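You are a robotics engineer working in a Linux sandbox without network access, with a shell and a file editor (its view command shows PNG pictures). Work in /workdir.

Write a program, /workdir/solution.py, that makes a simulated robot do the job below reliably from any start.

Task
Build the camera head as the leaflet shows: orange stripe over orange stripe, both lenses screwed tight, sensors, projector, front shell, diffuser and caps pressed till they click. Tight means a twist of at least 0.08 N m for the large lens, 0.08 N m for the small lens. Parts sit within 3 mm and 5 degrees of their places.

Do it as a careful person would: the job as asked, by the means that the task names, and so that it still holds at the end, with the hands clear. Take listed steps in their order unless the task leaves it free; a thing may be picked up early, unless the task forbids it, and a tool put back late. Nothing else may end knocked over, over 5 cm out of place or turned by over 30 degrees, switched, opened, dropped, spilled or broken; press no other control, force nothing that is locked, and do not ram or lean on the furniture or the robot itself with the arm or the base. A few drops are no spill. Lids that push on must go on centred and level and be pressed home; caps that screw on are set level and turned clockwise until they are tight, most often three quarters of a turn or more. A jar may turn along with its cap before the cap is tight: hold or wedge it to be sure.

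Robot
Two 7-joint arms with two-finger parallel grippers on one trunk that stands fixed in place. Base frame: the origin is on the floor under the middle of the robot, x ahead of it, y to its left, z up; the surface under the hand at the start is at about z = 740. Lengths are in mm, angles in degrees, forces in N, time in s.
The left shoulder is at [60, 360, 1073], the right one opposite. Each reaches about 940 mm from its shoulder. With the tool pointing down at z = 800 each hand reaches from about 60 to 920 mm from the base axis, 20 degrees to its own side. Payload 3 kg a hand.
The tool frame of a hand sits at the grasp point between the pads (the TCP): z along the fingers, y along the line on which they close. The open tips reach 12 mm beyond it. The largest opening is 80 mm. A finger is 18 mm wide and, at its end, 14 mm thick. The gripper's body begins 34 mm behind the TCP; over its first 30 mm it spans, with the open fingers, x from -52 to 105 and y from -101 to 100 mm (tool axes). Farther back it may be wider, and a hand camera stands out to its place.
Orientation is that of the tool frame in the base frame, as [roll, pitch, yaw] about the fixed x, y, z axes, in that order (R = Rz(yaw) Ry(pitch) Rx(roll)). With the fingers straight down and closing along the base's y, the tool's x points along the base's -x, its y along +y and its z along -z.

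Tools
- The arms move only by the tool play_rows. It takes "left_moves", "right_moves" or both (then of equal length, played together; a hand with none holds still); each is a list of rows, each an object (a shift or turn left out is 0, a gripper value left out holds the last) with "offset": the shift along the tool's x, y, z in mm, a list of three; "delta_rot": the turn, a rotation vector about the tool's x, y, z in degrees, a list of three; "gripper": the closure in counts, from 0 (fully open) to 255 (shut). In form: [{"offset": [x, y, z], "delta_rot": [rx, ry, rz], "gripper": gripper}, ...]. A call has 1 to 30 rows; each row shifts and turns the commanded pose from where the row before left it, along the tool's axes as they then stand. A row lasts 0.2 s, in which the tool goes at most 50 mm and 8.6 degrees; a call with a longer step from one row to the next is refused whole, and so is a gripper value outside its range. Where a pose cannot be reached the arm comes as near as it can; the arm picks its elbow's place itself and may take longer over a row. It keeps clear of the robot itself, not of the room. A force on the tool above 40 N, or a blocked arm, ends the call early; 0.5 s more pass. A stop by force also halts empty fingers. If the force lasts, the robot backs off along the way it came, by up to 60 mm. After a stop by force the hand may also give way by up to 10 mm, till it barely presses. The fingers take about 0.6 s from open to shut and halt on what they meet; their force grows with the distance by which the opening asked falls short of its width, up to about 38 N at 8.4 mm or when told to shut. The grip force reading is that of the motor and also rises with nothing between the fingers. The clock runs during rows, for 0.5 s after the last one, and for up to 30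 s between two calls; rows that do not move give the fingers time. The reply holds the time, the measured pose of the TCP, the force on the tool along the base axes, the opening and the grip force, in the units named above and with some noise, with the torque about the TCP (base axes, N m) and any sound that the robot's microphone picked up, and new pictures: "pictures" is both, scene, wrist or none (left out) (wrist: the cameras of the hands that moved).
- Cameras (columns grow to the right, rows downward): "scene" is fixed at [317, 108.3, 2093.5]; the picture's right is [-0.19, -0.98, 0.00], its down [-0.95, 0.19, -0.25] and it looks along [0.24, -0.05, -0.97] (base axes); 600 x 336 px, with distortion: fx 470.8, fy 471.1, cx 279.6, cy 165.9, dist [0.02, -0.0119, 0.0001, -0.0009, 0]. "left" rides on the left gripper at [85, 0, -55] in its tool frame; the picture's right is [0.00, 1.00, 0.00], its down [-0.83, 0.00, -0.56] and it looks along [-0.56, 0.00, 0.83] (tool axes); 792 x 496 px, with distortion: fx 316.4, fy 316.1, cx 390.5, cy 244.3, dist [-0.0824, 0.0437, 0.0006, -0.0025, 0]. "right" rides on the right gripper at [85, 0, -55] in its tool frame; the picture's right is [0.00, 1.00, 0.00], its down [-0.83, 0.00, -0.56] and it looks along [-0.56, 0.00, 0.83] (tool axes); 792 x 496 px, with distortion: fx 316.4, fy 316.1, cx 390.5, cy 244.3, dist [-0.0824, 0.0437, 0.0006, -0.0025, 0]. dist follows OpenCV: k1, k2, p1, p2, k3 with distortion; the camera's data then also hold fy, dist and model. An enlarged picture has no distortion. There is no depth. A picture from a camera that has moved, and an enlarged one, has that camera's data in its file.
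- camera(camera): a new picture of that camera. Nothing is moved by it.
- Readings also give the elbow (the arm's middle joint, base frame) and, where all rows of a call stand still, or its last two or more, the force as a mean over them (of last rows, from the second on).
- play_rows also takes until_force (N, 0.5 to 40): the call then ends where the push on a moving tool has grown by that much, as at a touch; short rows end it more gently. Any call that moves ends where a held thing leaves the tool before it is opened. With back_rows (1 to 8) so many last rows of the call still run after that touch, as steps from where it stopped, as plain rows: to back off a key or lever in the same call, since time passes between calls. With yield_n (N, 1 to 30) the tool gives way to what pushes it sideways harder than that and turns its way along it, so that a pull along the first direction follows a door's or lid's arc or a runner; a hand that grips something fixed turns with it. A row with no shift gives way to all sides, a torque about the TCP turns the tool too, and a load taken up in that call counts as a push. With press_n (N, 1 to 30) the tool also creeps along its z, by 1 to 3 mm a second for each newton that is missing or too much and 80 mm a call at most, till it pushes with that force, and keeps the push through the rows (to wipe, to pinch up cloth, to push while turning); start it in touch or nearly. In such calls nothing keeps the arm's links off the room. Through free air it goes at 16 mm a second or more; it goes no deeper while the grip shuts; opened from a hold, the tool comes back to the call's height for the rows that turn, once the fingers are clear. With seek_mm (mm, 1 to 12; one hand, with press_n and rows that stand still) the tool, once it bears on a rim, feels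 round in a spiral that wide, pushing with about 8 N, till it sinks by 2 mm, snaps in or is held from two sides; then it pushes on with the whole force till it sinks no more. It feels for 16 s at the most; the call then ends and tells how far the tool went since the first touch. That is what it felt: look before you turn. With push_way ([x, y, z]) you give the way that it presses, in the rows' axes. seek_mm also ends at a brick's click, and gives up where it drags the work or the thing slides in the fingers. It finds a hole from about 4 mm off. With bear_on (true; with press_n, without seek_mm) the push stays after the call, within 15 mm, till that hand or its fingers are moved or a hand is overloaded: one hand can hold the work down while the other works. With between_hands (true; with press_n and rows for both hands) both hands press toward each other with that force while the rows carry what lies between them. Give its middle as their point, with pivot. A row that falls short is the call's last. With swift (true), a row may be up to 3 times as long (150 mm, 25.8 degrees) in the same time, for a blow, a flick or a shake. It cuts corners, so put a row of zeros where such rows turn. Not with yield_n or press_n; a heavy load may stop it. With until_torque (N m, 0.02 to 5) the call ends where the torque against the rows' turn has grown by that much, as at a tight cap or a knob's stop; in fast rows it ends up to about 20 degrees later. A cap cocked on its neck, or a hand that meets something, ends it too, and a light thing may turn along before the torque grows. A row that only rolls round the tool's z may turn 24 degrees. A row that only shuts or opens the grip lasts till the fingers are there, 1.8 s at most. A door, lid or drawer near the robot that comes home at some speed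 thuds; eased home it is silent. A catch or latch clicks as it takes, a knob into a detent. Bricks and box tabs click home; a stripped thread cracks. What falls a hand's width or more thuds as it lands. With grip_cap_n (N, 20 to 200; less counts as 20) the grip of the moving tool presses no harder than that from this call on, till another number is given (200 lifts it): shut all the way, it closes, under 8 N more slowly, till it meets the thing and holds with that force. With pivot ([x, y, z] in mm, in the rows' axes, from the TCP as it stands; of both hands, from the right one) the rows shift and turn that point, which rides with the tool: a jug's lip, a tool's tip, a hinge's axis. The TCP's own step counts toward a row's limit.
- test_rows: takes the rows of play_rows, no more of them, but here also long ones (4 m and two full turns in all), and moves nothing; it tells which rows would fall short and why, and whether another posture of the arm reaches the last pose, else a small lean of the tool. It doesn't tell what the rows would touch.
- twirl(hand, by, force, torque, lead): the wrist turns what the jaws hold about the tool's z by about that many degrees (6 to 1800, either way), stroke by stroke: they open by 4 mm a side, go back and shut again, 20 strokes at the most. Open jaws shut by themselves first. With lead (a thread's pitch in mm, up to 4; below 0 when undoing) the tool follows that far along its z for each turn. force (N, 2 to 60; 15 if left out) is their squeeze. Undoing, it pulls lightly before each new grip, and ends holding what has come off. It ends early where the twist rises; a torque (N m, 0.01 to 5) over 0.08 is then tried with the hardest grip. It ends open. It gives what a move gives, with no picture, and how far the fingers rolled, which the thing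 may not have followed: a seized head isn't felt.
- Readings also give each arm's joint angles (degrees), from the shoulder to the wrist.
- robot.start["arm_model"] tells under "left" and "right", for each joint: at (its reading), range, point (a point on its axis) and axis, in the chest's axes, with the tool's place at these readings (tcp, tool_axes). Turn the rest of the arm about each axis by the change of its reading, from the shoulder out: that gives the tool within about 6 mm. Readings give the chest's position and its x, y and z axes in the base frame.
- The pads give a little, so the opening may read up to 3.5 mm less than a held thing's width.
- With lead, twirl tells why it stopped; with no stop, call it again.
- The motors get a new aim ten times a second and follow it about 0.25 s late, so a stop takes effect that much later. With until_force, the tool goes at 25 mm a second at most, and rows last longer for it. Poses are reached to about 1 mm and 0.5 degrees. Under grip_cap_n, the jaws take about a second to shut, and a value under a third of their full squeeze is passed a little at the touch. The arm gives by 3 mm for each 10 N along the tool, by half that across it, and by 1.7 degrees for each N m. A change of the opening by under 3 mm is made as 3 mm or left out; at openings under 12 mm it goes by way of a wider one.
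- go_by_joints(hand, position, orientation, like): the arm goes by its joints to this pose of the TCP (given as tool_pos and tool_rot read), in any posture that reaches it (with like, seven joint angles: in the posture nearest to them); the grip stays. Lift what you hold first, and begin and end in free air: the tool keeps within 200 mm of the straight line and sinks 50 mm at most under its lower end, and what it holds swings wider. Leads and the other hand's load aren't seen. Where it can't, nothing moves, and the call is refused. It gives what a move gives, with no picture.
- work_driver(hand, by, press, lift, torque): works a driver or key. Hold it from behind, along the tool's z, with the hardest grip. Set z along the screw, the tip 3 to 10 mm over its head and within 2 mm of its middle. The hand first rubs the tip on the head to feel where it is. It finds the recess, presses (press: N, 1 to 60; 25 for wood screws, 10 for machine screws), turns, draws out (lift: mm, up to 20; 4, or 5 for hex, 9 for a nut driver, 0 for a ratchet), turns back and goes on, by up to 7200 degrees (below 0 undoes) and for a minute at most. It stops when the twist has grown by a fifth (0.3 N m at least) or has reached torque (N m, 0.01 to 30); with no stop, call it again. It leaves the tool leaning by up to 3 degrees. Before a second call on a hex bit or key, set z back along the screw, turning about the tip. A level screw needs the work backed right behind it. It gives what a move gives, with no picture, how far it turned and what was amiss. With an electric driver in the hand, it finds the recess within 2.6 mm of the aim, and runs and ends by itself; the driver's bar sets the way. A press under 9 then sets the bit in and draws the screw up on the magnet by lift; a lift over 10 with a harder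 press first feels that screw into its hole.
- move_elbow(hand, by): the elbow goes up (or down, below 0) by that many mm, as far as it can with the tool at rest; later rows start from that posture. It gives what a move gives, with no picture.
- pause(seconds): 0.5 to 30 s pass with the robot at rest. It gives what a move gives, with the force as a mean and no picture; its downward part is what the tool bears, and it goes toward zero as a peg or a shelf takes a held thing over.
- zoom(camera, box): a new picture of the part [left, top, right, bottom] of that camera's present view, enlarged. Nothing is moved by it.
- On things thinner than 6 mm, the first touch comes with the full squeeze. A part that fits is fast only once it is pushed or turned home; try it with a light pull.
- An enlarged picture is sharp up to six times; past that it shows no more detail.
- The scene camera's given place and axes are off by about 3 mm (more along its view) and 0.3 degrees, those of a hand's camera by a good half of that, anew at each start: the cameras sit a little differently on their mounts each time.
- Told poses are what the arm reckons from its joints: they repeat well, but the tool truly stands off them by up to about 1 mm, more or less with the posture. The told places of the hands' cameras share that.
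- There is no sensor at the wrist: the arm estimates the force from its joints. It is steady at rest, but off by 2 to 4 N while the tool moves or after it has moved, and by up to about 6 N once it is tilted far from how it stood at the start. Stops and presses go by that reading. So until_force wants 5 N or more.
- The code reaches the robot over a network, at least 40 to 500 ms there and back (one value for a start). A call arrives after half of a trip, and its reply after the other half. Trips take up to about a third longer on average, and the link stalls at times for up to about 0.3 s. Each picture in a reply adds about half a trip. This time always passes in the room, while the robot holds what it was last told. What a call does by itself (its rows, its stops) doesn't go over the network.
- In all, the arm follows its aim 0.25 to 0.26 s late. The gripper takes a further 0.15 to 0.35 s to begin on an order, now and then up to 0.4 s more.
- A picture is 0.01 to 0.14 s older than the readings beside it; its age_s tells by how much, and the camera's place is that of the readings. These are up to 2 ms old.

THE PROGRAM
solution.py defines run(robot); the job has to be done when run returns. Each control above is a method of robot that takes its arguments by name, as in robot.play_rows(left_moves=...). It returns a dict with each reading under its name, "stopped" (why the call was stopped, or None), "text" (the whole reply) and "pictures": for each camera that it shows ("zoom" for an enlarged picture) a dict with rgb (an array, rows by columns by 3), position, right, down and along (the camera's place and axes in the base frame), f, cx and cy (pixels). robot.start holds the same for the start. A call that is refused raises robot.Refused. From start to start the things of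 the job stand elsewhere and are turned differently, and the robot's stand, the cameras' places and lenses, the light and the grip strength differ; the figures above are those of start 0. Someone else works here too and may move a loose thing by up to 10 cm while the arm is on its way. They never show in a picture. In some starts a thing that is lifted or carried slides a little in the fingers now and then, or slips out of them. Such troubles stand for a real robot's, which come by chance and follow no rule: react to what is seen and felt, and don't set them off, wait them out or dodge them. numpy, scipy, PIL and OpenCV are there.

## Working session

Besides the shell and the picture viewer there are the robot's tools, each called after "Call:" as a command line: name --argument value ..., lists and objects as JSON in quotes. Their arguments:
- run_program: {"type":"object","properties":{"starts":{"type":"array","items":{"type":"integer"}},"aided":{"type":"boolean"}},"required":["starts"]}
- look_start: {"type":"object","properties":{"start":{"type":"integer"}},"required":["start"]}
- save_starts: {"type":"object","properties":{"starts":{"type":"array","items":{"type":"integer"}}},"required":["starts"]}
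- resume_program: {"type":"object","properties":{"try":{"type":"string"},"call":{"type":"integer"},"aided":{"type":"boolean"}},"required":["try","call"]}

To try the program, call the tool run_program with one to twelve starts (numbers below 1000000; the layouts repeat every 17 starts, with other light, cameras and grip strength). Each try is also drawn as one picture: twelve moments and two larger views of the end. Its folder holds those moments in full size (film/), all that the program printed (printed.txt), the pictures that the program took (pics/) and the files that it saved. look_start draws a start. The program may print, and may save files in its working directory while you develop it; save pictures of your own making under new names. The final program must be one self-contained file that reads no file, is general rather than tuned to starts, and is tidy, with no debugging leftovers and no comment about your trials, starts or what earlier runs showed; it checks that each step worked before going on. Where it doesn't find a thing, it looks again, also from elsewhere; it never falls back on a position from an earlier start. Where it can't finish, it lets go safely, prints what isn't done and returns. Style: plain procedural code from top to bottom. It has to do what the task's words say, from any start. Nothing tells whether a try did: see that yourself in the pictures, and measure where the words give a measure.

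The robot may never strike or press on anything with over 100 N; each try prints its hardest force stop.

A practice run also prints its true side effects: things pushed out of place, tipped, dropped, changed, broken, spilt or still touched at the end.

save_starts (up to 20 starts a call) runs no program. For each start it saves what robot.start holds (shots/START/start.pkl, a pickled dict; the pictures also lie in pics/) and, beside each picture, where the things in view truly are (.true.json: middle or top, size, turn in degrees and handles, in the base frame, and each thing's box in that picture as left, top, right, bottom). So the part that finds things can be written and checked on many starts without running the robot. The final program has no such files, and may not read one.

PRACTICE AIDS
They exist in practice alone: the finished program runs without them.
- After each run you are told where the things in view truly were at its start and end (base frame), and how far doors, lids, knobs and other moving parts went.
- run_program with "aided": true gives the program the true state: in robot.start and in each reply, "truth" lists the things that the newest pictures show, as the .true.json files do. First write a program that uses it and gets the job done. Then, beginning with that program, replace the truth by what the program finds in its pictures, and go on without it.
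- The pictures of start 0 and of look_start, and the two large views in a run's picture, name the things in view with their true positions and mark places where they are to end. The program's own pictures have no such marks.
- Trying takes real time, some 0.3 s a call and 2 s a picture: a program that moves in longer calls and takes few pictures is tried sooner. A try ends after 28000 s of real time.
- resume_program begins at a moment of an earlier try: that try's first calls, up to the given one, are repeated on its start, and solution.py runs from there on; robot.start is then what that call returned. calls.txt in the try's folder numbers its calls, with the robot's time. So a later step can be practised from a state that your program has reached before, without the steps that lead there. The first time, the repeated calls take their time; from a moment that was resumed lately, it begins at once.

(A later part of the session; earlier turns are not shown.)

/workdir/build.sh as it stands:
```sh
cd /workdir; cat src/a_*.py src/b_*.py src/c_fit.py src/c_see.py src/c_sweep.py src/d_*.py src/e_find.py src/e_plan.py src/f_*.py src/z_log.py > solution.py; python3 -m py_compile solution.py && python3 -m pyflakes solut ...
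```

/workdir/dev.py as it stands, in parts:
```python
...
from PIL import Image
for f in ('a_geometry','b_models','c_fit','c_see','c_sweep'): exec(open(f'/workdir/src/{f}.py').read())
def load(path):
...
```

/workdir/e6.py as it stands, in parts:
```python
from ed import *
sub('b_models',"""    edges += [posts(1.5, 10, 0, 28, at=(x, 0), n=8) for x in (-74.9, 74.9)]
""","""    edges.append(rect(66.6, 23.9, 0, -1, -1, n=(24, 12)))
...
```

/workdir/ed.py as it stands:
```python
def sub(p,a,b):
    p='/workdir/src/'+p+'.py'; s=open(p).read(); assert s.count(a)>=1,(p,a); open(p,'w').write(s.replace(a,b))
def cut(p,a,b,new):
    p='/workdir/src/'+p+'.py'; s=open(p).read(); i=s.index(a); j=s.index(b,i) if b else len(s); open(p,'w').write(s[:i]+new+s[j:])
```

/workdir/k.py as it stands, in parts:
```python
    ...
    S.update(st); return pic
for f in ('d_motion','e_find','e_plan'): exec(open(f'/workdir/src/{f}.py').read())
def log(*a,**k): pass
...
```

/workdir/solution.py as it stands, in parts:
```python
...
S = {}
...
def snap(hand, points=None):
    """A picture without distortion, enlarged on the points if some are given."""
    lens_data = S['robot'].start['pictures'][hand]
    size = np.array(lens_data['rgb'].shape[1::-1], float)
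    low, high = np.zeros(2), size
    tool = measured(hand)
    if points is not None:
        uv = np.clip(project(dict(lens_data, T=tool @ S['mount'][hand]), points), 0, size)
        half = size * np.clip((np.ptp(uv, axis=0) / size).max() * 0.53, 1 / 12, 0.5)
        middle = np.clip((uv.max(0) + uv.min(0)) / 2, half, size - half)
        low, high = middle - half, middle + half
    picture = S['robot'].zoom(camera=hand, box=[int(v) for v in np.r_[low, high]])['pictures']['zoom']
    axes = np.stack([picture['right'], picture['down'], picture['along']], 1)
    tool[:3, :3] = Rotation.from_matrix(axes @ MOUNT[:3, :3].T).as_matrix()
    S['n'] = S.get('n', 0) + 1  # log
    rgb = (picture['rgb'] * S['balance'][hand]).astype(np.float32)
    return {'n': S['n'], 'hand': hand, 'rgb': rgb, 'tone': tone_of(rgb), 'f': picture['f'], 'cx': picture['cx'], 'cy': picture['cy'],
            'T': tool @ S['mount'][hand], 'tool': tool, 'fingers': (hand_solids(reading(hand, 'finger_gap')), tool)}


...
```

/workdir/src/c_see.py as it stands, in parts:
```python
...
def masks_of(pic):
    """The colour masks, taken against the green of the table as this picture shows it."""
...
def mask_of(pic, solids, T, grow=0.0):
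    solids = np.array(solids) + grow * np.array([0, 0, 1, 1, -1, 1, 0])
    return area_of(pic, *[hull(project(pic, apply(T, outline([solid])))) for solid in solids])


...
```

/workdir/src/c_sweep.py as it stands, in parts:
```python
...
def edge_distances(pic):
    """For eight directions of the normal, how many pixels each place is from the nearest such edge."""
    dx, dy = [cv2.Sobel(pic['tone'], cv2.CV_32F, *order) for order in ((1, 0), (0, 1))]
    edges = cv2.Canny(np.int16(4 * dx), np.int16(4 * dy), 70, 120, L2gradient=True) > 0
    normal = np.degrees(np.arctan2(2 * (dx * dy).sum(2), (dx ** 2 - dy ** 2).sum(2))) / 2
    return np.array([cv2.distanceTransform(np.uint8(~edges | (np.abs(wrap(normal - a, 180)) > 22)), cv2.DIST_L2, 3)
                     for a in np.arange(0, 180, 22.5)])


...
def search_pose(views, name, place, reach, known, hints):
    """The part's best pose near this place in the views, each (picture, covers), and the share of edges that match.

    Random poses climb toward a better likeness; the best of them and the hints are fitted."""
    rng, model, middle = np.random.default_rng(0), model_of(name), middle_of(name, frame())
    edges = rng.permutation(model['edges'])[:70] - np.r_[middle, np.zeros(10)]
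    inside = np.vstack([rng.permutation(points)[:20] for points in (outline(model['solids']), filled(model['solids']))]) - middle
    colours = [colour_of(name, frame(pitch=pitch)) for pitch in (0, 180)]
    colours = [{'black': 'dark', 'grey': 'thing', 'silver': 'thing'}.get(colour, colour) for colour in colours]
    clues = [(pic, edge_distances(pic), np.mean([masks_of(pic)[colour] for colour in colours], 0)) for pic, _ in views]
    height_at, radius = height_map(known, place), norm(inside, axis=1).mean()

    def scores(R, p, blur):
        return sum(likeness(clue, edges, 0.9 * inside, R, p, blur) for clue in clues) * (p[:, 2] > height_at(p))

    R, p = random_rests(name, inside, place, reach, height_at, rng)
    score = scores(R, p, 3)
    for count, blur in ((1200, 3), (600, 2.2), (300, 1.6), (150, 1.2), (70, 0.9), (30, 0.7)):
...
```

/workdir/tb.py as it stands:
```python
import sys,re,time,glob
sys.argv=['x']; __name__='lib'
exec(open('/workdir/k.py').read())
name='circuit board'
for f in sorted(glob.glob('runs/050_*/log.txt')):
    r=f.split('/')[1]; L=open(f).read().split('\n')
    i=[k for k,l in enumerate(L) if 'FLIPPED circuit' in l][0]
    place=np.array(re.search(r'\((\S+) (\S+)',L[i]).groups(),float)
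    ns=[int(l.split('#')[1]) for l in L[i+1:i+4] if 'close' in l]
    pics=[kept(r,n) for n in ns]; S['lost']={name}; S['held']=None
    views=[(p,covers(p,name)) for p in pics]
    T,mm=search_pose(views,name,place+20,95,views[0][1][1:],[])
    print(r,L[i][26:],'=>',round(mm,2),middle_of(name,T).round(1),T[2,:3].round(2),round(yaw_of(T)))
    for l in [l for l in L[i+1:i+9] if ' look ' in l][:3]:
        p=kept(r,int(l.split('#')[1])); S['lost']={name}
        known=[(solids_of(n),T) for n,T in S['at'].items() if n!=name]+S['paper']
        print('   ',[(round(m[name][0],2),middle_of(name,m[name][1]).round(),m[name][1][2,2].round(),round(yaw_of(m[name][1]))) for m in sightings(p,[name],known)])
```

```bash
cd /workdir; cat > /tmp/e.py <<'E'
from ed import *
sub('c_sweep', '''    clues = [(pic, edge_distances(pic), np.mean([masks_of(pic)[colour] for colour in colours], 0)) for pic, _ in views]''',
'''    clues = [(pic, edge_distances(pic), np.mean([masks_of(pic)[c] for c in colours], 0) * ~mask_of(pic, *pic['fingers'], 2))
             for pic, _ in views]''')
sub('c_sweep', '''70, 120, L2gradient=True) > 0
''', '''70, 120, L2gradient=True) > 0
    edges &= ~mask_of(pic, *pic['fingers'], 2)
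''')
E
PYTHONPATH=/workdir python3 /tmp/e.py; python3 tb.py | grep -v "^ "
```

```text
050_start1 (400.0 20.0 755.0 y-110.6) -1.0000000000000007 => 0.92 [400.1  20.1 747.8] [-0.  0. -1.] -110
050_start12 (420.0 -220.0 755.0 y135.2) -1.0000000000000002 => 0.56 [ 535.2 -119.6  803.4] [ 0.93 -0.22 -0.31] 83
050_start15 (440.0 -20.0 755.0 y52.4) -0.9999999999999999 => 0.91 [440.5 -21.5 747.5] [ 0.  0. -1.] 52
050_start4 (500.0 -20.0 755.0 y-121.3) -1.0000000000000007 => 0.91 [500.3 -20.1 748. ] [ 0.  0. -1.] -121
050_start6 (520.0 -40.0 755.0 y96.2) -1.0000000000000007 => 0.92 [520.3 -39.8 747.6] [-0.01 -0.04 -1.  ] 98
050_start9 (440.0 20.0 755.0 y44.5) -0.9999999999999996 => 0.88 [441.   20.9 747.3] [-0.   -0.01 -1.  ] 45
```

```bash
cd /workdir; cat sw2.py | head -30; (timeout 560 python3 sw3.py 046 "circuit board" "front shell" "heat block" "depth sensor" "dot projector" "colour sensor" "first bumper" "second bumper" "small lens" "large lens" diffuser "large cap" "small cap" > o1.txt 2>&1 &) ; timeout 560 python3 sw3.py 045 "front shell" "heat block" "depth sensor" "dot projector" "colour sensor" "first bumper" "second bumper" "small lens" "large lens" diffuser "large cap" "small cap" > o2.txt 2>&1; sleep 5; cat o1.txt o2.txt | cut -c1-130
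```

```text
import sys,re,time,glob
args=sys.argv[1:]
sys.argv=['x']; __name__='lib'
exec(open('/workdir/k.py').read())
for f in sorted(glob.glob('runs/04[25]_*/log.txt')):
    r=f.split('/')[1]; L=open(f).read().split('\n'); groups={}
    for i,l in enumerate(L):
        m=re.match(r'(\d+) close ([a-z ]+) (\S+) \[(.*?)\] (.*) #(\d+)',l)
        if m and m[2] in args: groups.setdefault((m[1],m[2],m[3],m[4],m[5]),[]).append((i,int(m[6])))
    for (t,name,m,c,pose),g in groups.items():
        c=np.array(c.split(),float)
        if c[0]<1: continue
        nxt=[l for l in L[g[-1][0]:] if ' inspect '+name in l][:1]
        pics=[kept(r,n) for _,n in g]; S['lost']={name}; S['held']=None
        views=[(p,covers(p,name)) for p in pics]; t0=time.time()
        zoomed=pics[0]['f']>900
        T,mm=search_pose(views,name,c[:2],10 if zoomed else 60,views[0][1][1:],[])
        print(r[4:],t,'zoom' if zoomed else 'wide',m,pose,'=>',round(mm,2),middle_of(name,T).round(),round(lean_of(T)),'|',nxt and nxt[0].split(name)[1].split('[')[0],round(time.time()-t0))
start182 149 circu 450 0.81 [517.  12. 748.] lean4) => 0.8 [517.  12. 748.] [ 0. -0.  1.] 13
start182 165 circu 464 0.86 [517.  12. 748.] y-162.7) => 0.86 [517.  12. 748.] [ 0. -0.  1.] 13
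start182 388 colou 453 0.9 [615. -88. 749.] lean5) => 0.9 [615. -88. 749.] [-0.   0.1  1. ] 10
start182 405 colou 1006 0.89 [615. -87. 749.] y-164.3) => 0.88 [615. -87. 749.] [-0. -0.  1.] 10
start184 434 front 456 0.29 [ 423. -191.  767.] lean14) => 0.81 [ 420. -188.  766.] [0. 1. 0.] 13
start184 525 front 445 0.36 [ 419. -180.  772.] lean5) => 0.9 [ 420. -187.  767.] [-0.  1.  0.] 14
start184 545 front 445 0.41 [642. -14. 772.] lean3) => 0.48 [647. -26. 786.] [-0.1  1.   0. ] 14
start184 577 front 456 0.41 [ 419. -179.  775.] y7.2) => 0.89 [ 420. -187.  767.] [0. 1. 0.] 15
start185 168 depth 455 0.93 [672.  18. 748.] y109.3) => 0.94 [672.  18. 749.] [0. 0. 1.] 11
start185 186 depth 989 0.84 [673.  18. 748.] y110.3) => 0.84 [673.  18. 748.] [0. 0. 1.] 12
start185 652 small 458 0.66 [ 689. -289.  754.] y157.9) => 0.68 [ 689. -289.  755.] [ 0. -0.  1.] 10
start185 670 small 929 0.66 [ 689. -289.  755.] y158.0) => 0.66 [ 689. -289.  755.] [ 0. -0.  1.] 10
start186 79 heat  443 0.85 [621. 284. 746.] lean3) => 0.86 [621. 284. 746.] [0.  0.1 1. ] 11
start186 95 heat  1032 0.99 [622. 284. 747.] y-171.3) => 0.99 [622. 284. 747.] [-0. -0.  1.] 12
start186 486 front 444 0.72 [ 573. -229.  757.] y-127.4) => 0.96 [ 573. -229.  758.] [-0. -0. -1.] 11
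start186 502 front 393 0.67 [ 573. -229.  757.] y-127.5) => 0.97 [ 573. -229.  758.] [ 0. -0. -1.] 14
start187 532 small 444 0.51 [638.  24. 788.] lean122) => 0.48 [632.  29. 797.] [ 0.4 -0.7 -0.6] 10
start187 547 small 1032 0.33 [639.  34. 796.] lean68) => 0.37 [654.  36. 798.] [-0.5 -0.8  0.3] 10
start187 568 small 447 0.61 [480.  54. 755.] y151.1) => 0.69 [479.  54. 754.] [0. 0. 1.] 10
start187 585 small 880 0.58 [479.  54. 755.] y0.0) => 0.58 [479.  54. 755.] [-0. -0.  1.] 10
start190 178 depth 478 0.97 [721. -52. 748.] y110.0) => 0.96 [721. -52. 748.] [0. 0. 1.] 10
start190 197 depth 1031 0.97 [721. -52. 749.] y19.9) => 0.97 [721. -52. 749.] [0. 0. 1.] 10
start170 671 large 445 0.69 [ 659. -145.  758.] lean169) => 0.88 [ 661. -147.  758.] [ 0.  0. -1.] 10
start170 693 large 903 0.62 [ 660. -147.  757.] y128.4) => 0.78 [ 661. -147.  758.] [ 0.  0. -1.] 10
start171 178 depth 450 0.95 [476. -22. 748.] y-114.3) => 0.94 [476. -21. 749.] [-0.  0.  1.] 9
start171 194 depth 953 0.96 [476. -21. 749.] y-113.5) => 0.95 [476. -21. 749.] [-0. -0.  1.] 10
start171 907 diffu 443 0.88 [ 669. -290.  747.] y-112.1) => 0.88 [ 669. -290.  747.] [-0.  0.  1.] 9
start171 922 diffu 1068 0.67 [ 669. -289.  748.] y-47.2) => 0.66 [ 668. -289.  747.] [-0. -0.  1.] 9
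start174 483 dot p 448 1.0 [529. -81. 749.] y146.2) => 0.98 [529. -81. 749.] [-0.  0.  1.] 10
start174 500 dot p 908 0.99 [529. -81. 749.] y-123.7) => 0.98 [529. -81. 749.] [-0. -0.  1.] 10
start174 707 first 452 0.85 [538. -34. 747.] lean89) => 0.84 [538. -34. 747.] [-1.  0.  0.] 11
start174 721 first 981 0.92 [538. -34. 748.] lean90) => 0.91 [538. -34. 748.] [-1. -0. -0.] 14
start175 67 heat  518 0.85 [696.  97. 746.] y-85.1) => 0.84 [696.  97. 746.] [ 0. -0.  1.] 11
start175 89 heat  1156 0.91 [696.  98. 746.] y-84.8) => 0.82 [696.  98. 746.] [-0.  0.  1.] 12
start176 539 small 452 0.56 [ 741. -224.  757.] lean11) => 0.57 [ 740. -225.  759.] [-0.1 -0.   1. ] 11
start176 556 small 853 0.41 [ 742. -224.  756.] lean14) => 0.7 [ 740. -224.  754.] [-0.  0.  1.] 10
start176 577 small 452 0.53 [ 742. -227.  757.] lean16) => 0.59 [ 741. -225.  753.] [-0.   0.1  1. ] 11
start176 591 small 1010 0.44 [ 743. -224.  754.] lean16) => 0.71 [ 740. -225.  754.] [-0. -0.  1.] 12
start179 654 small 459 0.46 [501.  13. 751.] lean12) => 0.44 [496.   8. 751.] [-1. -0. -0.] 8
start179 671 small 861 0.37 [503.   8. 753.] lean18) => 0.75 [502.   7. 752.] [-1.  0.  0.] 9
start179 733 small 459 0.51 [505.   7. 750.] lean90) => 0.84 [502.   6. 752.] [-1.  0.  0.] 9
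start179 749 small 1002 0.39 [505.   7. 750.] lean91) => 0.71 [502.   6. 752.] [-1. -0. -0.] 10
start181 670 secon 445 0.96 [ 655. -200.  766.] y-94.2) => 0.85 [ 655. -202.  766.] [0.1 0.  1. ] 10
start181 686 secon 752 0.72 [ 655. -200.  766.] y-94.4) => 0.72 [ 655. -200.  767.] [ 0. -0.  1.] 12
start181 736 secon 447 0.9 [ 659. -200.  765.] y-92.7) => 0.85 [ 659. -200.  765.] [-0.  0.  1.] 10
start181 753 secon 769 0.87 [ 658. -199.  766.] y-92.7) => 0.85 [ 659. -199.  766.] [-0.  0.  1.] 12
```

```bash
cd /workdir; tail -3 ps.py; head -24 ps1.txt | cut -c1-170; (timeout 3000 python3 ps.py 0 40 > ps2.txt 2>&1 &); sh build.sh; cat x_flip2.py >> solution.py; python3 -m py_compile solution.py
```

```text
    reading=lambda h,k:np.zeros(7)
    t=time.time(); build()
    print(seed,'OK' if len(S['fitted'])==14 else 'FAIL '+S['step'],round(time.time()-t),[e for e in EV if not('sensor' in e or 'proj' in e) or ':NO' in e or 'DRAG' in e],flush=True)
3 OK 36 []
4 OK 30 []
5 OK 35 ['down:heat block', 'down:small lens', 'down:small lens']
6 OK 48 ['down:first bumper']
7 OK 46 []
8 OK 49 []
9 OK 45 []
10 OK 42 ['down:first bumper']
11 OK 45 ['down:small lens']
12 OK 52 ['down:front shell']
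13 OK 42 ['down:front shell', 'down:first bumper']
14 OK 39 ['down:small lens', 'down:small lens']
15 OK 42 ['down:front shell', 'down:large lens']
16 OK 39 ['down:first bumper']
17 OK 35 []
18 OK 32 []
19 OK 35 []
20 OK 34 []
21 OK 46 ['down:first bumper']
22 OK 36 ['down:second bumper', 'down:small lens', 'down:small lens']
23 OK 48 ['down:small lens']
24 OK 46 ['down:first bumper', 'down:large lens']
25 OK 41 ['down:small lens', 'down:large lens']
26 OK 37 []
```

Call:
run_program --starts '[1,6,9,12,15,3]'

```text
start 1: the program ran to its end; ended at 463 s after 245 calls; force stops 0; side effects: none; picture: runs/052_start1/film.png
truly, at the start (base frame, mm): camera back shell middle [610.0, 49.0, 753.0], turned 5.0 degrees; copper heat block middle [649.0, 180.0, 746.0], turned 25.0 degrees; circuit board middle [426.0, 288.0, 747.0], turned -111.0 degrees; end bumper middle [732.0, 208.0, 762.0], turned 143.0 degrees; end bumper middle [832.0, 350.0, 762.0], turned 54.0 degrees; depth sensor middle [753.0, 56.0, 749.0], turned 150.0 degrees; dot projector middle [671.0, 241.0, 749.0], turned 38.0 degrees; colour sensor middle [627.0, 338.0, 749.0], turned 142.0 degrees; camera front shell middle [523.0, -162.0, 758.0], turned -82.0 degrees; large lens middle [730.0, -1.0, 758.0], turned -91.0 degrees; large lens cap middle [653.0, -36.0, 746.0], turned -98.0 degrees; small lens middle [683.0, -188.0, 755.0], turned -65.0 degrees; small lens cap middle [750.0, -160.0, 746.0], turned -99.0 degrees; projector diffuser middle [736.0, -227.0, 747.0], turned -81.0 degrees
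truly, at the end (base frame, mm): camera back shell middle [610.0, 49.0, 753.0], turned 5.0 degrees; copper heat block middle [649.0, 180.0, 746.0], turned 25.0 degrees; circuit board middle [399.0, 20.0, 747.0], turned 70.0 degrees; end bumper middle [732.0, 208.0, 762.0], turned 143.0 degrees; end bumper middle [832.0, 350.0, 762.0], turned 54.0 degrees; depth sensor middle [753.0, 56.0, 749.0], turned 150.0 degrees; dot projector middle [671.0, 241.0, 749.0], turned 38.0 degrees; colour sensor middle [627.0, 338.0, 749.0], turned 142.0 degrees; camera front shell middle [520.0, -121.0, 758.0], turned -81.0 degrees; large lens middle [730.0, -1.0, 758.0], turned -91.0 degrees; large lens cap middle [653.0, -36.0, 746.0], turned -98.0 degrees; small lens middle [683.0, -188.0, 755.0], turned -65.0 degrees; small lens cap middle [750.0, -160.0, 746.0], turned -99.0 degrees; projector diffuser middle [736.0, -227.0, 747.0], turned -81.0 degrees
circuit board True
front shell True

start 6: the program ran to its end; ended at 466 s after 249 calls; force stops 0; side effects: none; picture: runs/052_start6/film.png
truly, at the start (base frame, mm): camera back shell middle [680.0, -83.0, 753.0], turned -93.0 degrees; copper heat block middle [718.0, 94.0, 746.0], turned 114.0 degrees; circuit board middle [521.0, 11.0, 747.0], turned -29.0 degrees; end bumper middle [600.0, 201.0, 762.0], turned -166.0 degrees; end bumper middle [668.0, 244.0, 762.0], turned 131.0 degrees; depth sensor middle [754.0, -29.0, 749.0], turned -65.0 degrees; dot projector middle [769.0, 197.0, 749.0], turned -51.0 degrees; colour sensor middle [743.0, 249.0, 749.0], turned 6.0 degrees; camera front shell middle [603.0, -297.0, 758.0], turned -119.0 degrees; large lens middle [806.0, -106.0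, 758.0], turned -66.0 degrees; large lens cap middle [802.0, -222.0, 746.0], turned 103.0 degrees; small lens middle [740.0, -225.0, 755.0], turned -82.0 degrees; small lens cap middle [769.0, -292.0, 746.0], turned -89.0 degrees; projector diffuser middle [704.0, -317.0, 747.0], turned -78.0 degrees; leaflet middle [974.0, 20.0, 873.0], turned -96.0 degrees
truly, at the end (base frame, mm): camera back shell middle [680.0, -83.0, 753.0], turned -93.0 degrees; copper heat block middle [718.0, 94.0, 746.0], turned 114.0 degrees; circuit board middle [520.0, -40.0, 747.0], turned -89.0 degrees; end bumper middle [600.0, 201.0, 762.0], turned -166.0 degrees; end bumper middle [668.0, 244.0, 762.0], turned 131.0 degrees; depth sensor middle [754.0, -29.0, 749.0], turned -65.0 degrees; dot projector middle [769.0, 197.0, 749.0], turned -51.0 degrees; colour sensor middle [743.0, 249.0, 749.0], turned 6.0 degrees; camera front shell middle [420.0, 140.0, 758.0], turned -121.0 degrees; large lens middle [806.0, -106.0, 758.0], turned -66.0 degrees; large lens cap middle [802.0, -222.0, 746.0], turned 103.0 degrees; small lens middle [740.0, -225.0, 755.0], turned -82.0 degrees; small lens cap middle [769.0, -292.0, 746.0], turned -89.0 degrees; projector diffuser middle [704.0, -317.0, 747.0], turned -78.0 degrees
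circuit board True
front shell True

start 9: the program ran to its end; ended at 614 s after 325 calls; force stops 0; side effects: none; picture: runs/052_start9/film.png
truly, at the start (base frame, mm): camera back shell middle [619.0, -57.0, 753.0], turned 83.0 degrees; copper heat block middle [698.0, 52.0, 746.0], turned -152.0 degrees; circuit board middle [643.0, 417.0, 747.0], turned 12.0 degrees; end bumper middle [757.0, 352.0, 762.0], turned -118.0 degrees; end bumper middle [591.0, 65.0, 762.0], turned -81.0 degrees; depth sensor middle [703.0, 115.0, 749.0], turned 129.0 degrees; dot projector middle [843.0, 236.0, 749.0], turned -44.0 degrees; colour sensor middle [893.0, 366.0, 749.0], turned -62.0 degrees; camera front shell middle [490.0, -180.0, 758.0], turned -108.0 degrees; large lens middle [733.0, -39.0, 758.0], turned -74.0 degrees; large lens cap middle [747.0, -113.0, 746.0], turned 39.0 degrees; small lens middle [649.0, -216.0, 752.0], turned 139.0 degrees; small lens cap middle [819.0, -131.0, 746.0], turned -63.0 degrees; projector diffuser middle [623.0, -263.0, 747.0], turned -127.0 degrees
truly, at the end (base frame, mm): camera back shell middle [619.0, -57.0, 753.0], turned 83.0 degrees; copper heat block middle [698.0, 52.0, 746.0], turned -152.0 degrees; circuit board middle [441.0, 20.0, 747.0], turned -151.0 degrees; end bumper middle [757.0, 352.0, 762.0], turned -118.0 degrees; end bumper middle [591.0, 65.0, 762.0], turned -81.0 degrees; depth sensor middle [703.0, 115.0, 749.0], turned 129.0 degrees; dot projector middle [843.0, 236.0, 749.0], turned -44.0 degrees; colour sensor middle [893.0, 366.0, 749.0], turned -62.0 degrees; camera front shell middle [441.0, -155.0, 758.0], turned -175.0 degrees; large lens middle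 [733.0, -39.0, 758.0], turned -74.0 degrees; large lens cap middle [747.0, -113.0, 746.0], turned 39.0 degrees; small lens middle [649.0, -216.0, 752.0], turned 139.0 degrees; small lens cap middle [819.0, -131.0, 746.0], turned -63.0 degrees; projector diffuser middle [623.0, -263.0, 747.0], turned -127.0 degrees
circuit board True
front shell True

start 12: the program ran to its end; ended at 478 s after 251 calls; force stops 0; side effects: none; picture: runs/052_start12/film.png
truly, at the start (base frame, mm): camera back shell middle [665.0, -155.0, 753.0], turned -106.0 degrees; copper heat block middle [553.0, 101.0, 746.0], turned -7.0 degrees; circuit board middle [461.0, 185.0, 747.0], turned 119.0 degrees; end bumper middle [544.0, -94.0, 762.0], turned 8.0 degrees; end bumper middle [470.0, -77.0, 762.0], turned 28.0 degrees; depth sensor middle [742.0, -23.0, 749.0], turned -1.0 degrees; dot projector middle [615.0, 88.0, 749.0], turned 158.0 degrees; colour sensor middle [756.0, 196.0, 749.0], turned -21.0 degrees; camera front shell middle [598.0, -448.0, 758.0], turned -92.0 degrees; large lens middle [546.0, -273.0, 758.0], turned 35.0 degrees; large lens cap middle [666.0, -290.0, 746.0], turned 23.0 degrees; small lens middle [564.0, -339.0, 755.0], turned -79.0 degrees; small lens cap middle [715.0, -378.0, 746.0], turned 114.0 degrees; projector diffuser middle [656.0, -360.0, 747.0], turned -66.0 degrees; leaflet middle [911.0, -239.0, 873.0], turned -101.0 degrees
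truly, at the end (base frame, mm): camera back shell middle [665.0, -155.0, 753.0], turned -106.0 degrees; copper heat block middle [553.0, 101.0, 746.0], turned -7.0 degrees; circuit board middle [420.0, -220.0, 747.0], turned 143.0 degrees; end bumper middle [544.0, -94.0, 762.0], turned 8.0 degrees; end bumper middle [470.0, -77.0, 762.0], turned 28.0 degrees; depth sensor middle [742.0, -23.0, 749.0], turned -1.0 degrees; dot projector middle [615.0, 88.0, 749.0], turned 158.0 degrees; colour sensor middle [756.0, 196.0, 749.0], turned -21.0 degrees; camera front shell middle [401.0, 80.0, 758.0], turned -12.0 degrees; large lens middle [546.0, -273.0, 758.0], turned 35.0 degrees; large lens cap middle [666.0, -290.0, 746.0], turned 23.0 degrees; small lens middle [564.0, -339.0, 755.0], turned -79.0 degrees; small lens cap middle [715.0, -378.0, 746.0], turned 114.0 degrees; projector diffuser middle [656.0, -360.0, 747.0], turned -66.0 degrees
circuit board True
front shell True

start 15: the program ran to its end; ended at 487 s after 255 calls; force stops 0; side effects: none; picture: runs/052_start15/film.png
truly, at the start (base frame, mm): camera back shell middle [593.0, -28.0, 753.0], turned -86.0 degrees; copper heat block middle [422.0, 153.0, 746.0], turned -37.0 degrees; circuit board middle [597.0, 364.0, 747.0], turned 3.0 degrees; end bumper middle [595.0, 132.0, 762.0], turned 133.0 degrees; end bumper middle [730.0, 4.0, 762.0], turned -156.0 degrees; depth sensor middle [695.0, 88.0, 749.0], turned -61.0 degrees; dot projector middle [621.0, 206.0, 749.0], turned -22.0 degrees; colour sensor middle [725.0, 148.0, 749.0], turned -65.0 degrees; camera front shell middle [540.0, -258.0, 758.0], turned -85.0 degrees; large lens middle [749.0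, -100.0, 758.0], turned -53.0 degrees; large lens cap middle [663.0, -161.0, 746.0], turned -29.0 degrees; small lens middle [690.0, -289.0, 755.0], turned -101.0 degrees; small lens cap middle [777.0, -198.0, 746.0], turned 30.0 degrees; projector diffuser middle [643.0, -286.0, 747.0], turned -108.0 degrees
truly, at the end (base frame, mm): camera back shell middle [593.0, -28.0, 753.0], turned -86.0 degrees; circuit board middle [441.0, -20.0, 747.0], turned -148.0 degrees; end bumper middle [595.0, 132.0, 762.0], turned 133.0 degrees; end bumper middle [730.0, 4.0, 762.0], turned -156.0 degrees; depth sensor middle [695.0, 88.0, 749.0], turned -61.0 degrees; dot projector middle [621.0, 206.0, 749.0], turned -22.0 degrees; colour sensor middle [725.0, 148.0, 749.0], turned -65.0 degrees; camera front shell middle [460.0, -200.0, 758.0], turned -86.0 degrees; large lens middle [749.0, -100.0, 758.0], turned -53.0 degrees; large lens cap middle [663.0, -161.0, 746.0], turned -29.0 degrees; small lens middle [690.0, -289.0, 755.0], turned -101.0 degrees; small lens cap middle [777.0, -198.0, 746.0], turned 30.0 degrees; projector diffuser middle [643.0, -286.0, 747.0], turned -108.0 degrees
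circuit board True
front shell True

start 3: the program ran to its end; ended at 707 s after 335 calls; force stops 0; side effects: none; picture: runs/052_start3/film.png
truly, at the start (base frame, mm): camera back shell middle [541.0, -86.0, 753.0], turned -12.0 degrees; copper heat block middle [734.0, -70.0, 746.0], turned 154.0 degrees; circuit board middle [561.0, 58.0, 747.0], turned 130.0 degrees; end bumper middle [505.0, -221.0, 762.0], turned 72.0 degrees; end bumper middle [528.0, 181.0, 762.0], turned 59.0 degrees; depth sensor middle [685.0, -8.0, 749.0], turned -178.0 degrees; dot projector middle [698.0, 161.0, 749.0], turned -119.0 degrees; colour sensor middle [754.0, 239.0, 749.0], turned -20.0 degrees; camera front shell middle [505.0, -356.0, 758.0], turned -63.0 degrees; large lens middle [582.0, -211.0, 758.0], turned -102.0 degrees; large lens cap middle [744.0, -220.0, 746.0], turned -57.0 degrees; small lens middle [683.0, -297.0, 755.0], turned -107.0 degrees; small lens cap middle [812.0, -336.0, 746.0], turned 171.0 degrees; projector diffuser middle [743.0, -277.0, 747.0], turned 78.0 degrees
truly, at the end (base frame, mm): camera back shell middle [541.0, -86.0, 753.0], turned -12.0 degrees; copper heat block middle [734.0, -70.0, 746.0], turned 154.0 degrees; circuit board middle [440.0, 81.0, 747.0], turned 162.0 degrees; end bumper middle [505.0, -221.0, 762.0], turned 72.0 degrees; end bumper middle [528.0, 181.0, 762.0], turned 59.0 degrees; depth sensor middle [685.0, -8.0, 749.0], turned -178.0 degrees; dot projector middle [698.0, 161.0, 749.0], turned -119.0 degrees; colour sensor middle [754.0, 239.0, 749.0], turned -20.0 degrees; camera front shell middle [380.0, -161.0, 758.0], turned -63.0 degrees; large lens middle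 [582.0, -211.0, 758.0], turned -102.0 degrees; large lens cap middle [744.0, -220.0, 746.0], turned -57.0 degrees; small lens middle [683.0, -297.0, 755.0], turned -107.0 degrees; small lens cap middle [812.0, -336.0, 746.0], turned 171.0 degrees; projector diffuser middle [743.0, -277.0, 747.0], turned 78.0 degrees
circuit board True
front shell True
```

```bash
cd /workdir; for s in 1 3 6 9 12 15; do echo "--- $s"; grep "FLIPPED\|UPRIGHT\|wide\|stopped\|CLINGS\|DROPPED\|ELBOW\|NOT THERE" runs/052_start$s/log.txt | cut -c1-110 | head -12; done; cat ps2.txt | cut -c1-120
```

```text
--- 1
116 FLIPPED circuit board (400.0 20.0 755.0 y44.3) -1.0000000000000002
230 UPRIGHT circuit board
322 FLIPPED front shell (507.3 -36.8 776.0 y-81.2) -0.9999999999999996
448 UPRIGHT front shell
--- 3
99 stopped stopped in row 27 (right hand): the held thing left the tool; the commanded pose is now the measure
99 DROPPED circuit board 0.0 (475.8 64.0 875.9 y11.6 lean140) (443.8 79.3 875.7 y155.3 lean148)
218 FLIPPED circuit board (445.6 62.3 755.0 y22.8) -0.9999999997736708
491 UPRIGHT circuit board
568 FLIPPED front shell (380.0 -320.0 776.0 y-62.7) -1.0
691 UPRIGHT front shell
--- 6
121 FLIPPED circuit board (520.0 -40.0 755.0 y146.3) -1.0000000000000009
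245 UPRIGHT circuit board
319 FLIPPED front shell (540.0 -240.0 776.0 y-120.0) -1.0000000000000009
450 UPRIGHT front shell
--- 9
104 stopped stopped in row 5 (right hand): the held thing left the tool; the commanded pose is now the measure
104 DROPPED circuit board 0.0 (469.4 36.4 870.6 y141.9 lean153) (471.1 36.0 781.5 y142.0 lean148)
136 FLIPPED circuit board (493.2 2.1 755.0 y-177.0) -0.9999999999999997
334 UPRIGHT circuit board
411 FLIPPED front shell (440.0 -160.0 776.0 y42.2) -0.9999999999999997
471 stopped stopped in row 11 (left hand): the held thing left the tool; the commanded pose is now the measure
471 DROPPED front shell 0.0 (460.5 -134.5 892.7 y-111.0 lean164) (474.3 -129.9 799.0 y-137.3 lean148)
595 UPRIGHT front shell
--- 12
112 FLIPPED circuit board (420.0 -220.0 755.0 y119.8) -1.0000000000000002
238 UPRIGHT circuit board
324 FLIPPED front shell (400.0 80.0 776.0 y167.6) -0.9999999999999993
460 UPRIGHT front shell
--- 15
90 ELBOW left [128.6, 38.9, -138.8, 163.6, 31.8, 52.2, -37.7]
145 FLIPPED circuit board (440.0 -20.0 755.0 y57.3) -1.0000000000000004
254 UPRIGHT circuit board
340 FLIPPED front shell (527.8 243.4 776.0 y94.5) -0.9999999999999999
472 UPRIGHT front shell
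0 OK 32 ['down:circuit board']
1 OK 31 []
2 OK 29 []
3 OK 30 []
4 OK 29 []
5 OK 28 ['down:heat block', 'down:small lens', 'down:small lens']
6 OK 33 ['down:first bumper']
7 OK 31 []
8 OK 30 []
9 OK 34 []
10 OK 34 ['down:first bumper']
11 OK 42 ['down:small lens']
12 OK 58 ['down:front shell']
13 OK 37 ['down:front shell', 'down:first bumper']
14 OK 22 ['down:small lens', 'down:small lens']
15 OK 28 ['down:front shell', 'down:large lens']
16 OK 31 ['down:first bumper']
17 OK 28 []
18 OK 26 []
19 OK 28 []
20 OK 27 []
21 OK 33 ['down:first bumper']
22 OK 26 ['down:second bumper', 'down:small lens', 'down:small lens']
23 OK 42 ['down:small lens']
24 OK 42 ['down:first bumper', 'down:large lens']
25 OK 53 ['down:small lens', 'down:large lens']
26 OK 48 []
27 OK 41 ['down:front shell', 'down:small lens', 'down:small cap']
28 OK 40 ['down:circuit board']
29 OK 31 []
30 OK 37 []
31 OK 36 ['down:large cap']
32 OK 37 []
33 OK 26 ['down:front shell']
34 OK 28 ['down:large lens']
35 OK 27 []
36 OK 28 ['down:large lens']
37 OK 24 ['down:front shell', 'down:second bumper', 'down:small lens', 'down:small lens']
38 OK 27 ['down:small lens', 'down:small lens']
39 OK 33 []
```

```bash
cd /workdir; cat > mkfinal.py <<'E'
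import re, subprocess, sys
order = ['a_geometry', 'b_models', 'c_fit', 'c_see', 'c_sweep', 'd_motion', 'e_find', 'e_plan', 'f_task']
text = ''.join(open(f'/workdir/src/{f}.py').read() for f in order)
lines = [l for l in text.split('\n') if not re.match(r'\s*log\(', l) and not l.endswith('# log')]
text = '\n'.join(lines).replace("'n': S['n'], 'hand': hand, ", '')
text = re.sub(r'\n{4,}', '\n\n\n', text).rstrip() + '\n'
assert not re.search(r'(?<![\w.])log\(', text)
open(sys.argv[1], 'w').write(text)
E
python3 mkfinal.py final_candidate.py; python3 -m py_compile final_candidate.py; wc final_candidate.py; python3 -m pyflakes final_candidate.py; python3 - <<'E'
import ast
t=ast.parse(open('/workdir/final_candidate.py').read())
src=open('/workdir/final_candidate.py').read()
import re
# unused top-level names and locals
for n in t.body:
    names=[n.name] if isinstance(n,ast.FunctionDef) else [x.id for tt in getattr(n,'targets',[]) for x in ast.walk(tt) if isinstance(x,ast.Name)]
    for k in names:
        if len(re.findall(r'\b'+k+r'\b',src))<2: print('unused top',k)
    if isinstance(n,ast.FunctionDef):
        st={x.id for x in ast.walk(n) if isinstance(x,ast.Name) and isinstance(x.ctx,ast.Store)}|{a.arg for a in n.args.args}
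        ld={x.id for x in ast.walk(n) if isinstance(x,ast.Name) and isinstance(x.ctx,ast.Load)}
        if st-ld-{'_'}: print(n.name,st-ld-{'_'})
print(max(len(l) for l in src.split('\n')), sum(len(l)>125 for l in src.split('\n')))
E
sh build.sh; tail -5 solution.py | cut -c1-100
```

```text
 2010 13169 94156 final_candidate.py
find {'score'}
136 18
    if items[0] in ('=====',):
        import pickle
        pickle.dump({k: v for k, v in S.items() if k not in ('robot', 'reply')}, open(f"state_{int(S
    with open('log.txt', 'a') as f:
        f.write(f"{S['reply']['clock']:.0f} " + ' '.join(out) + '\n')
python3.13: No module named pyflakes
```

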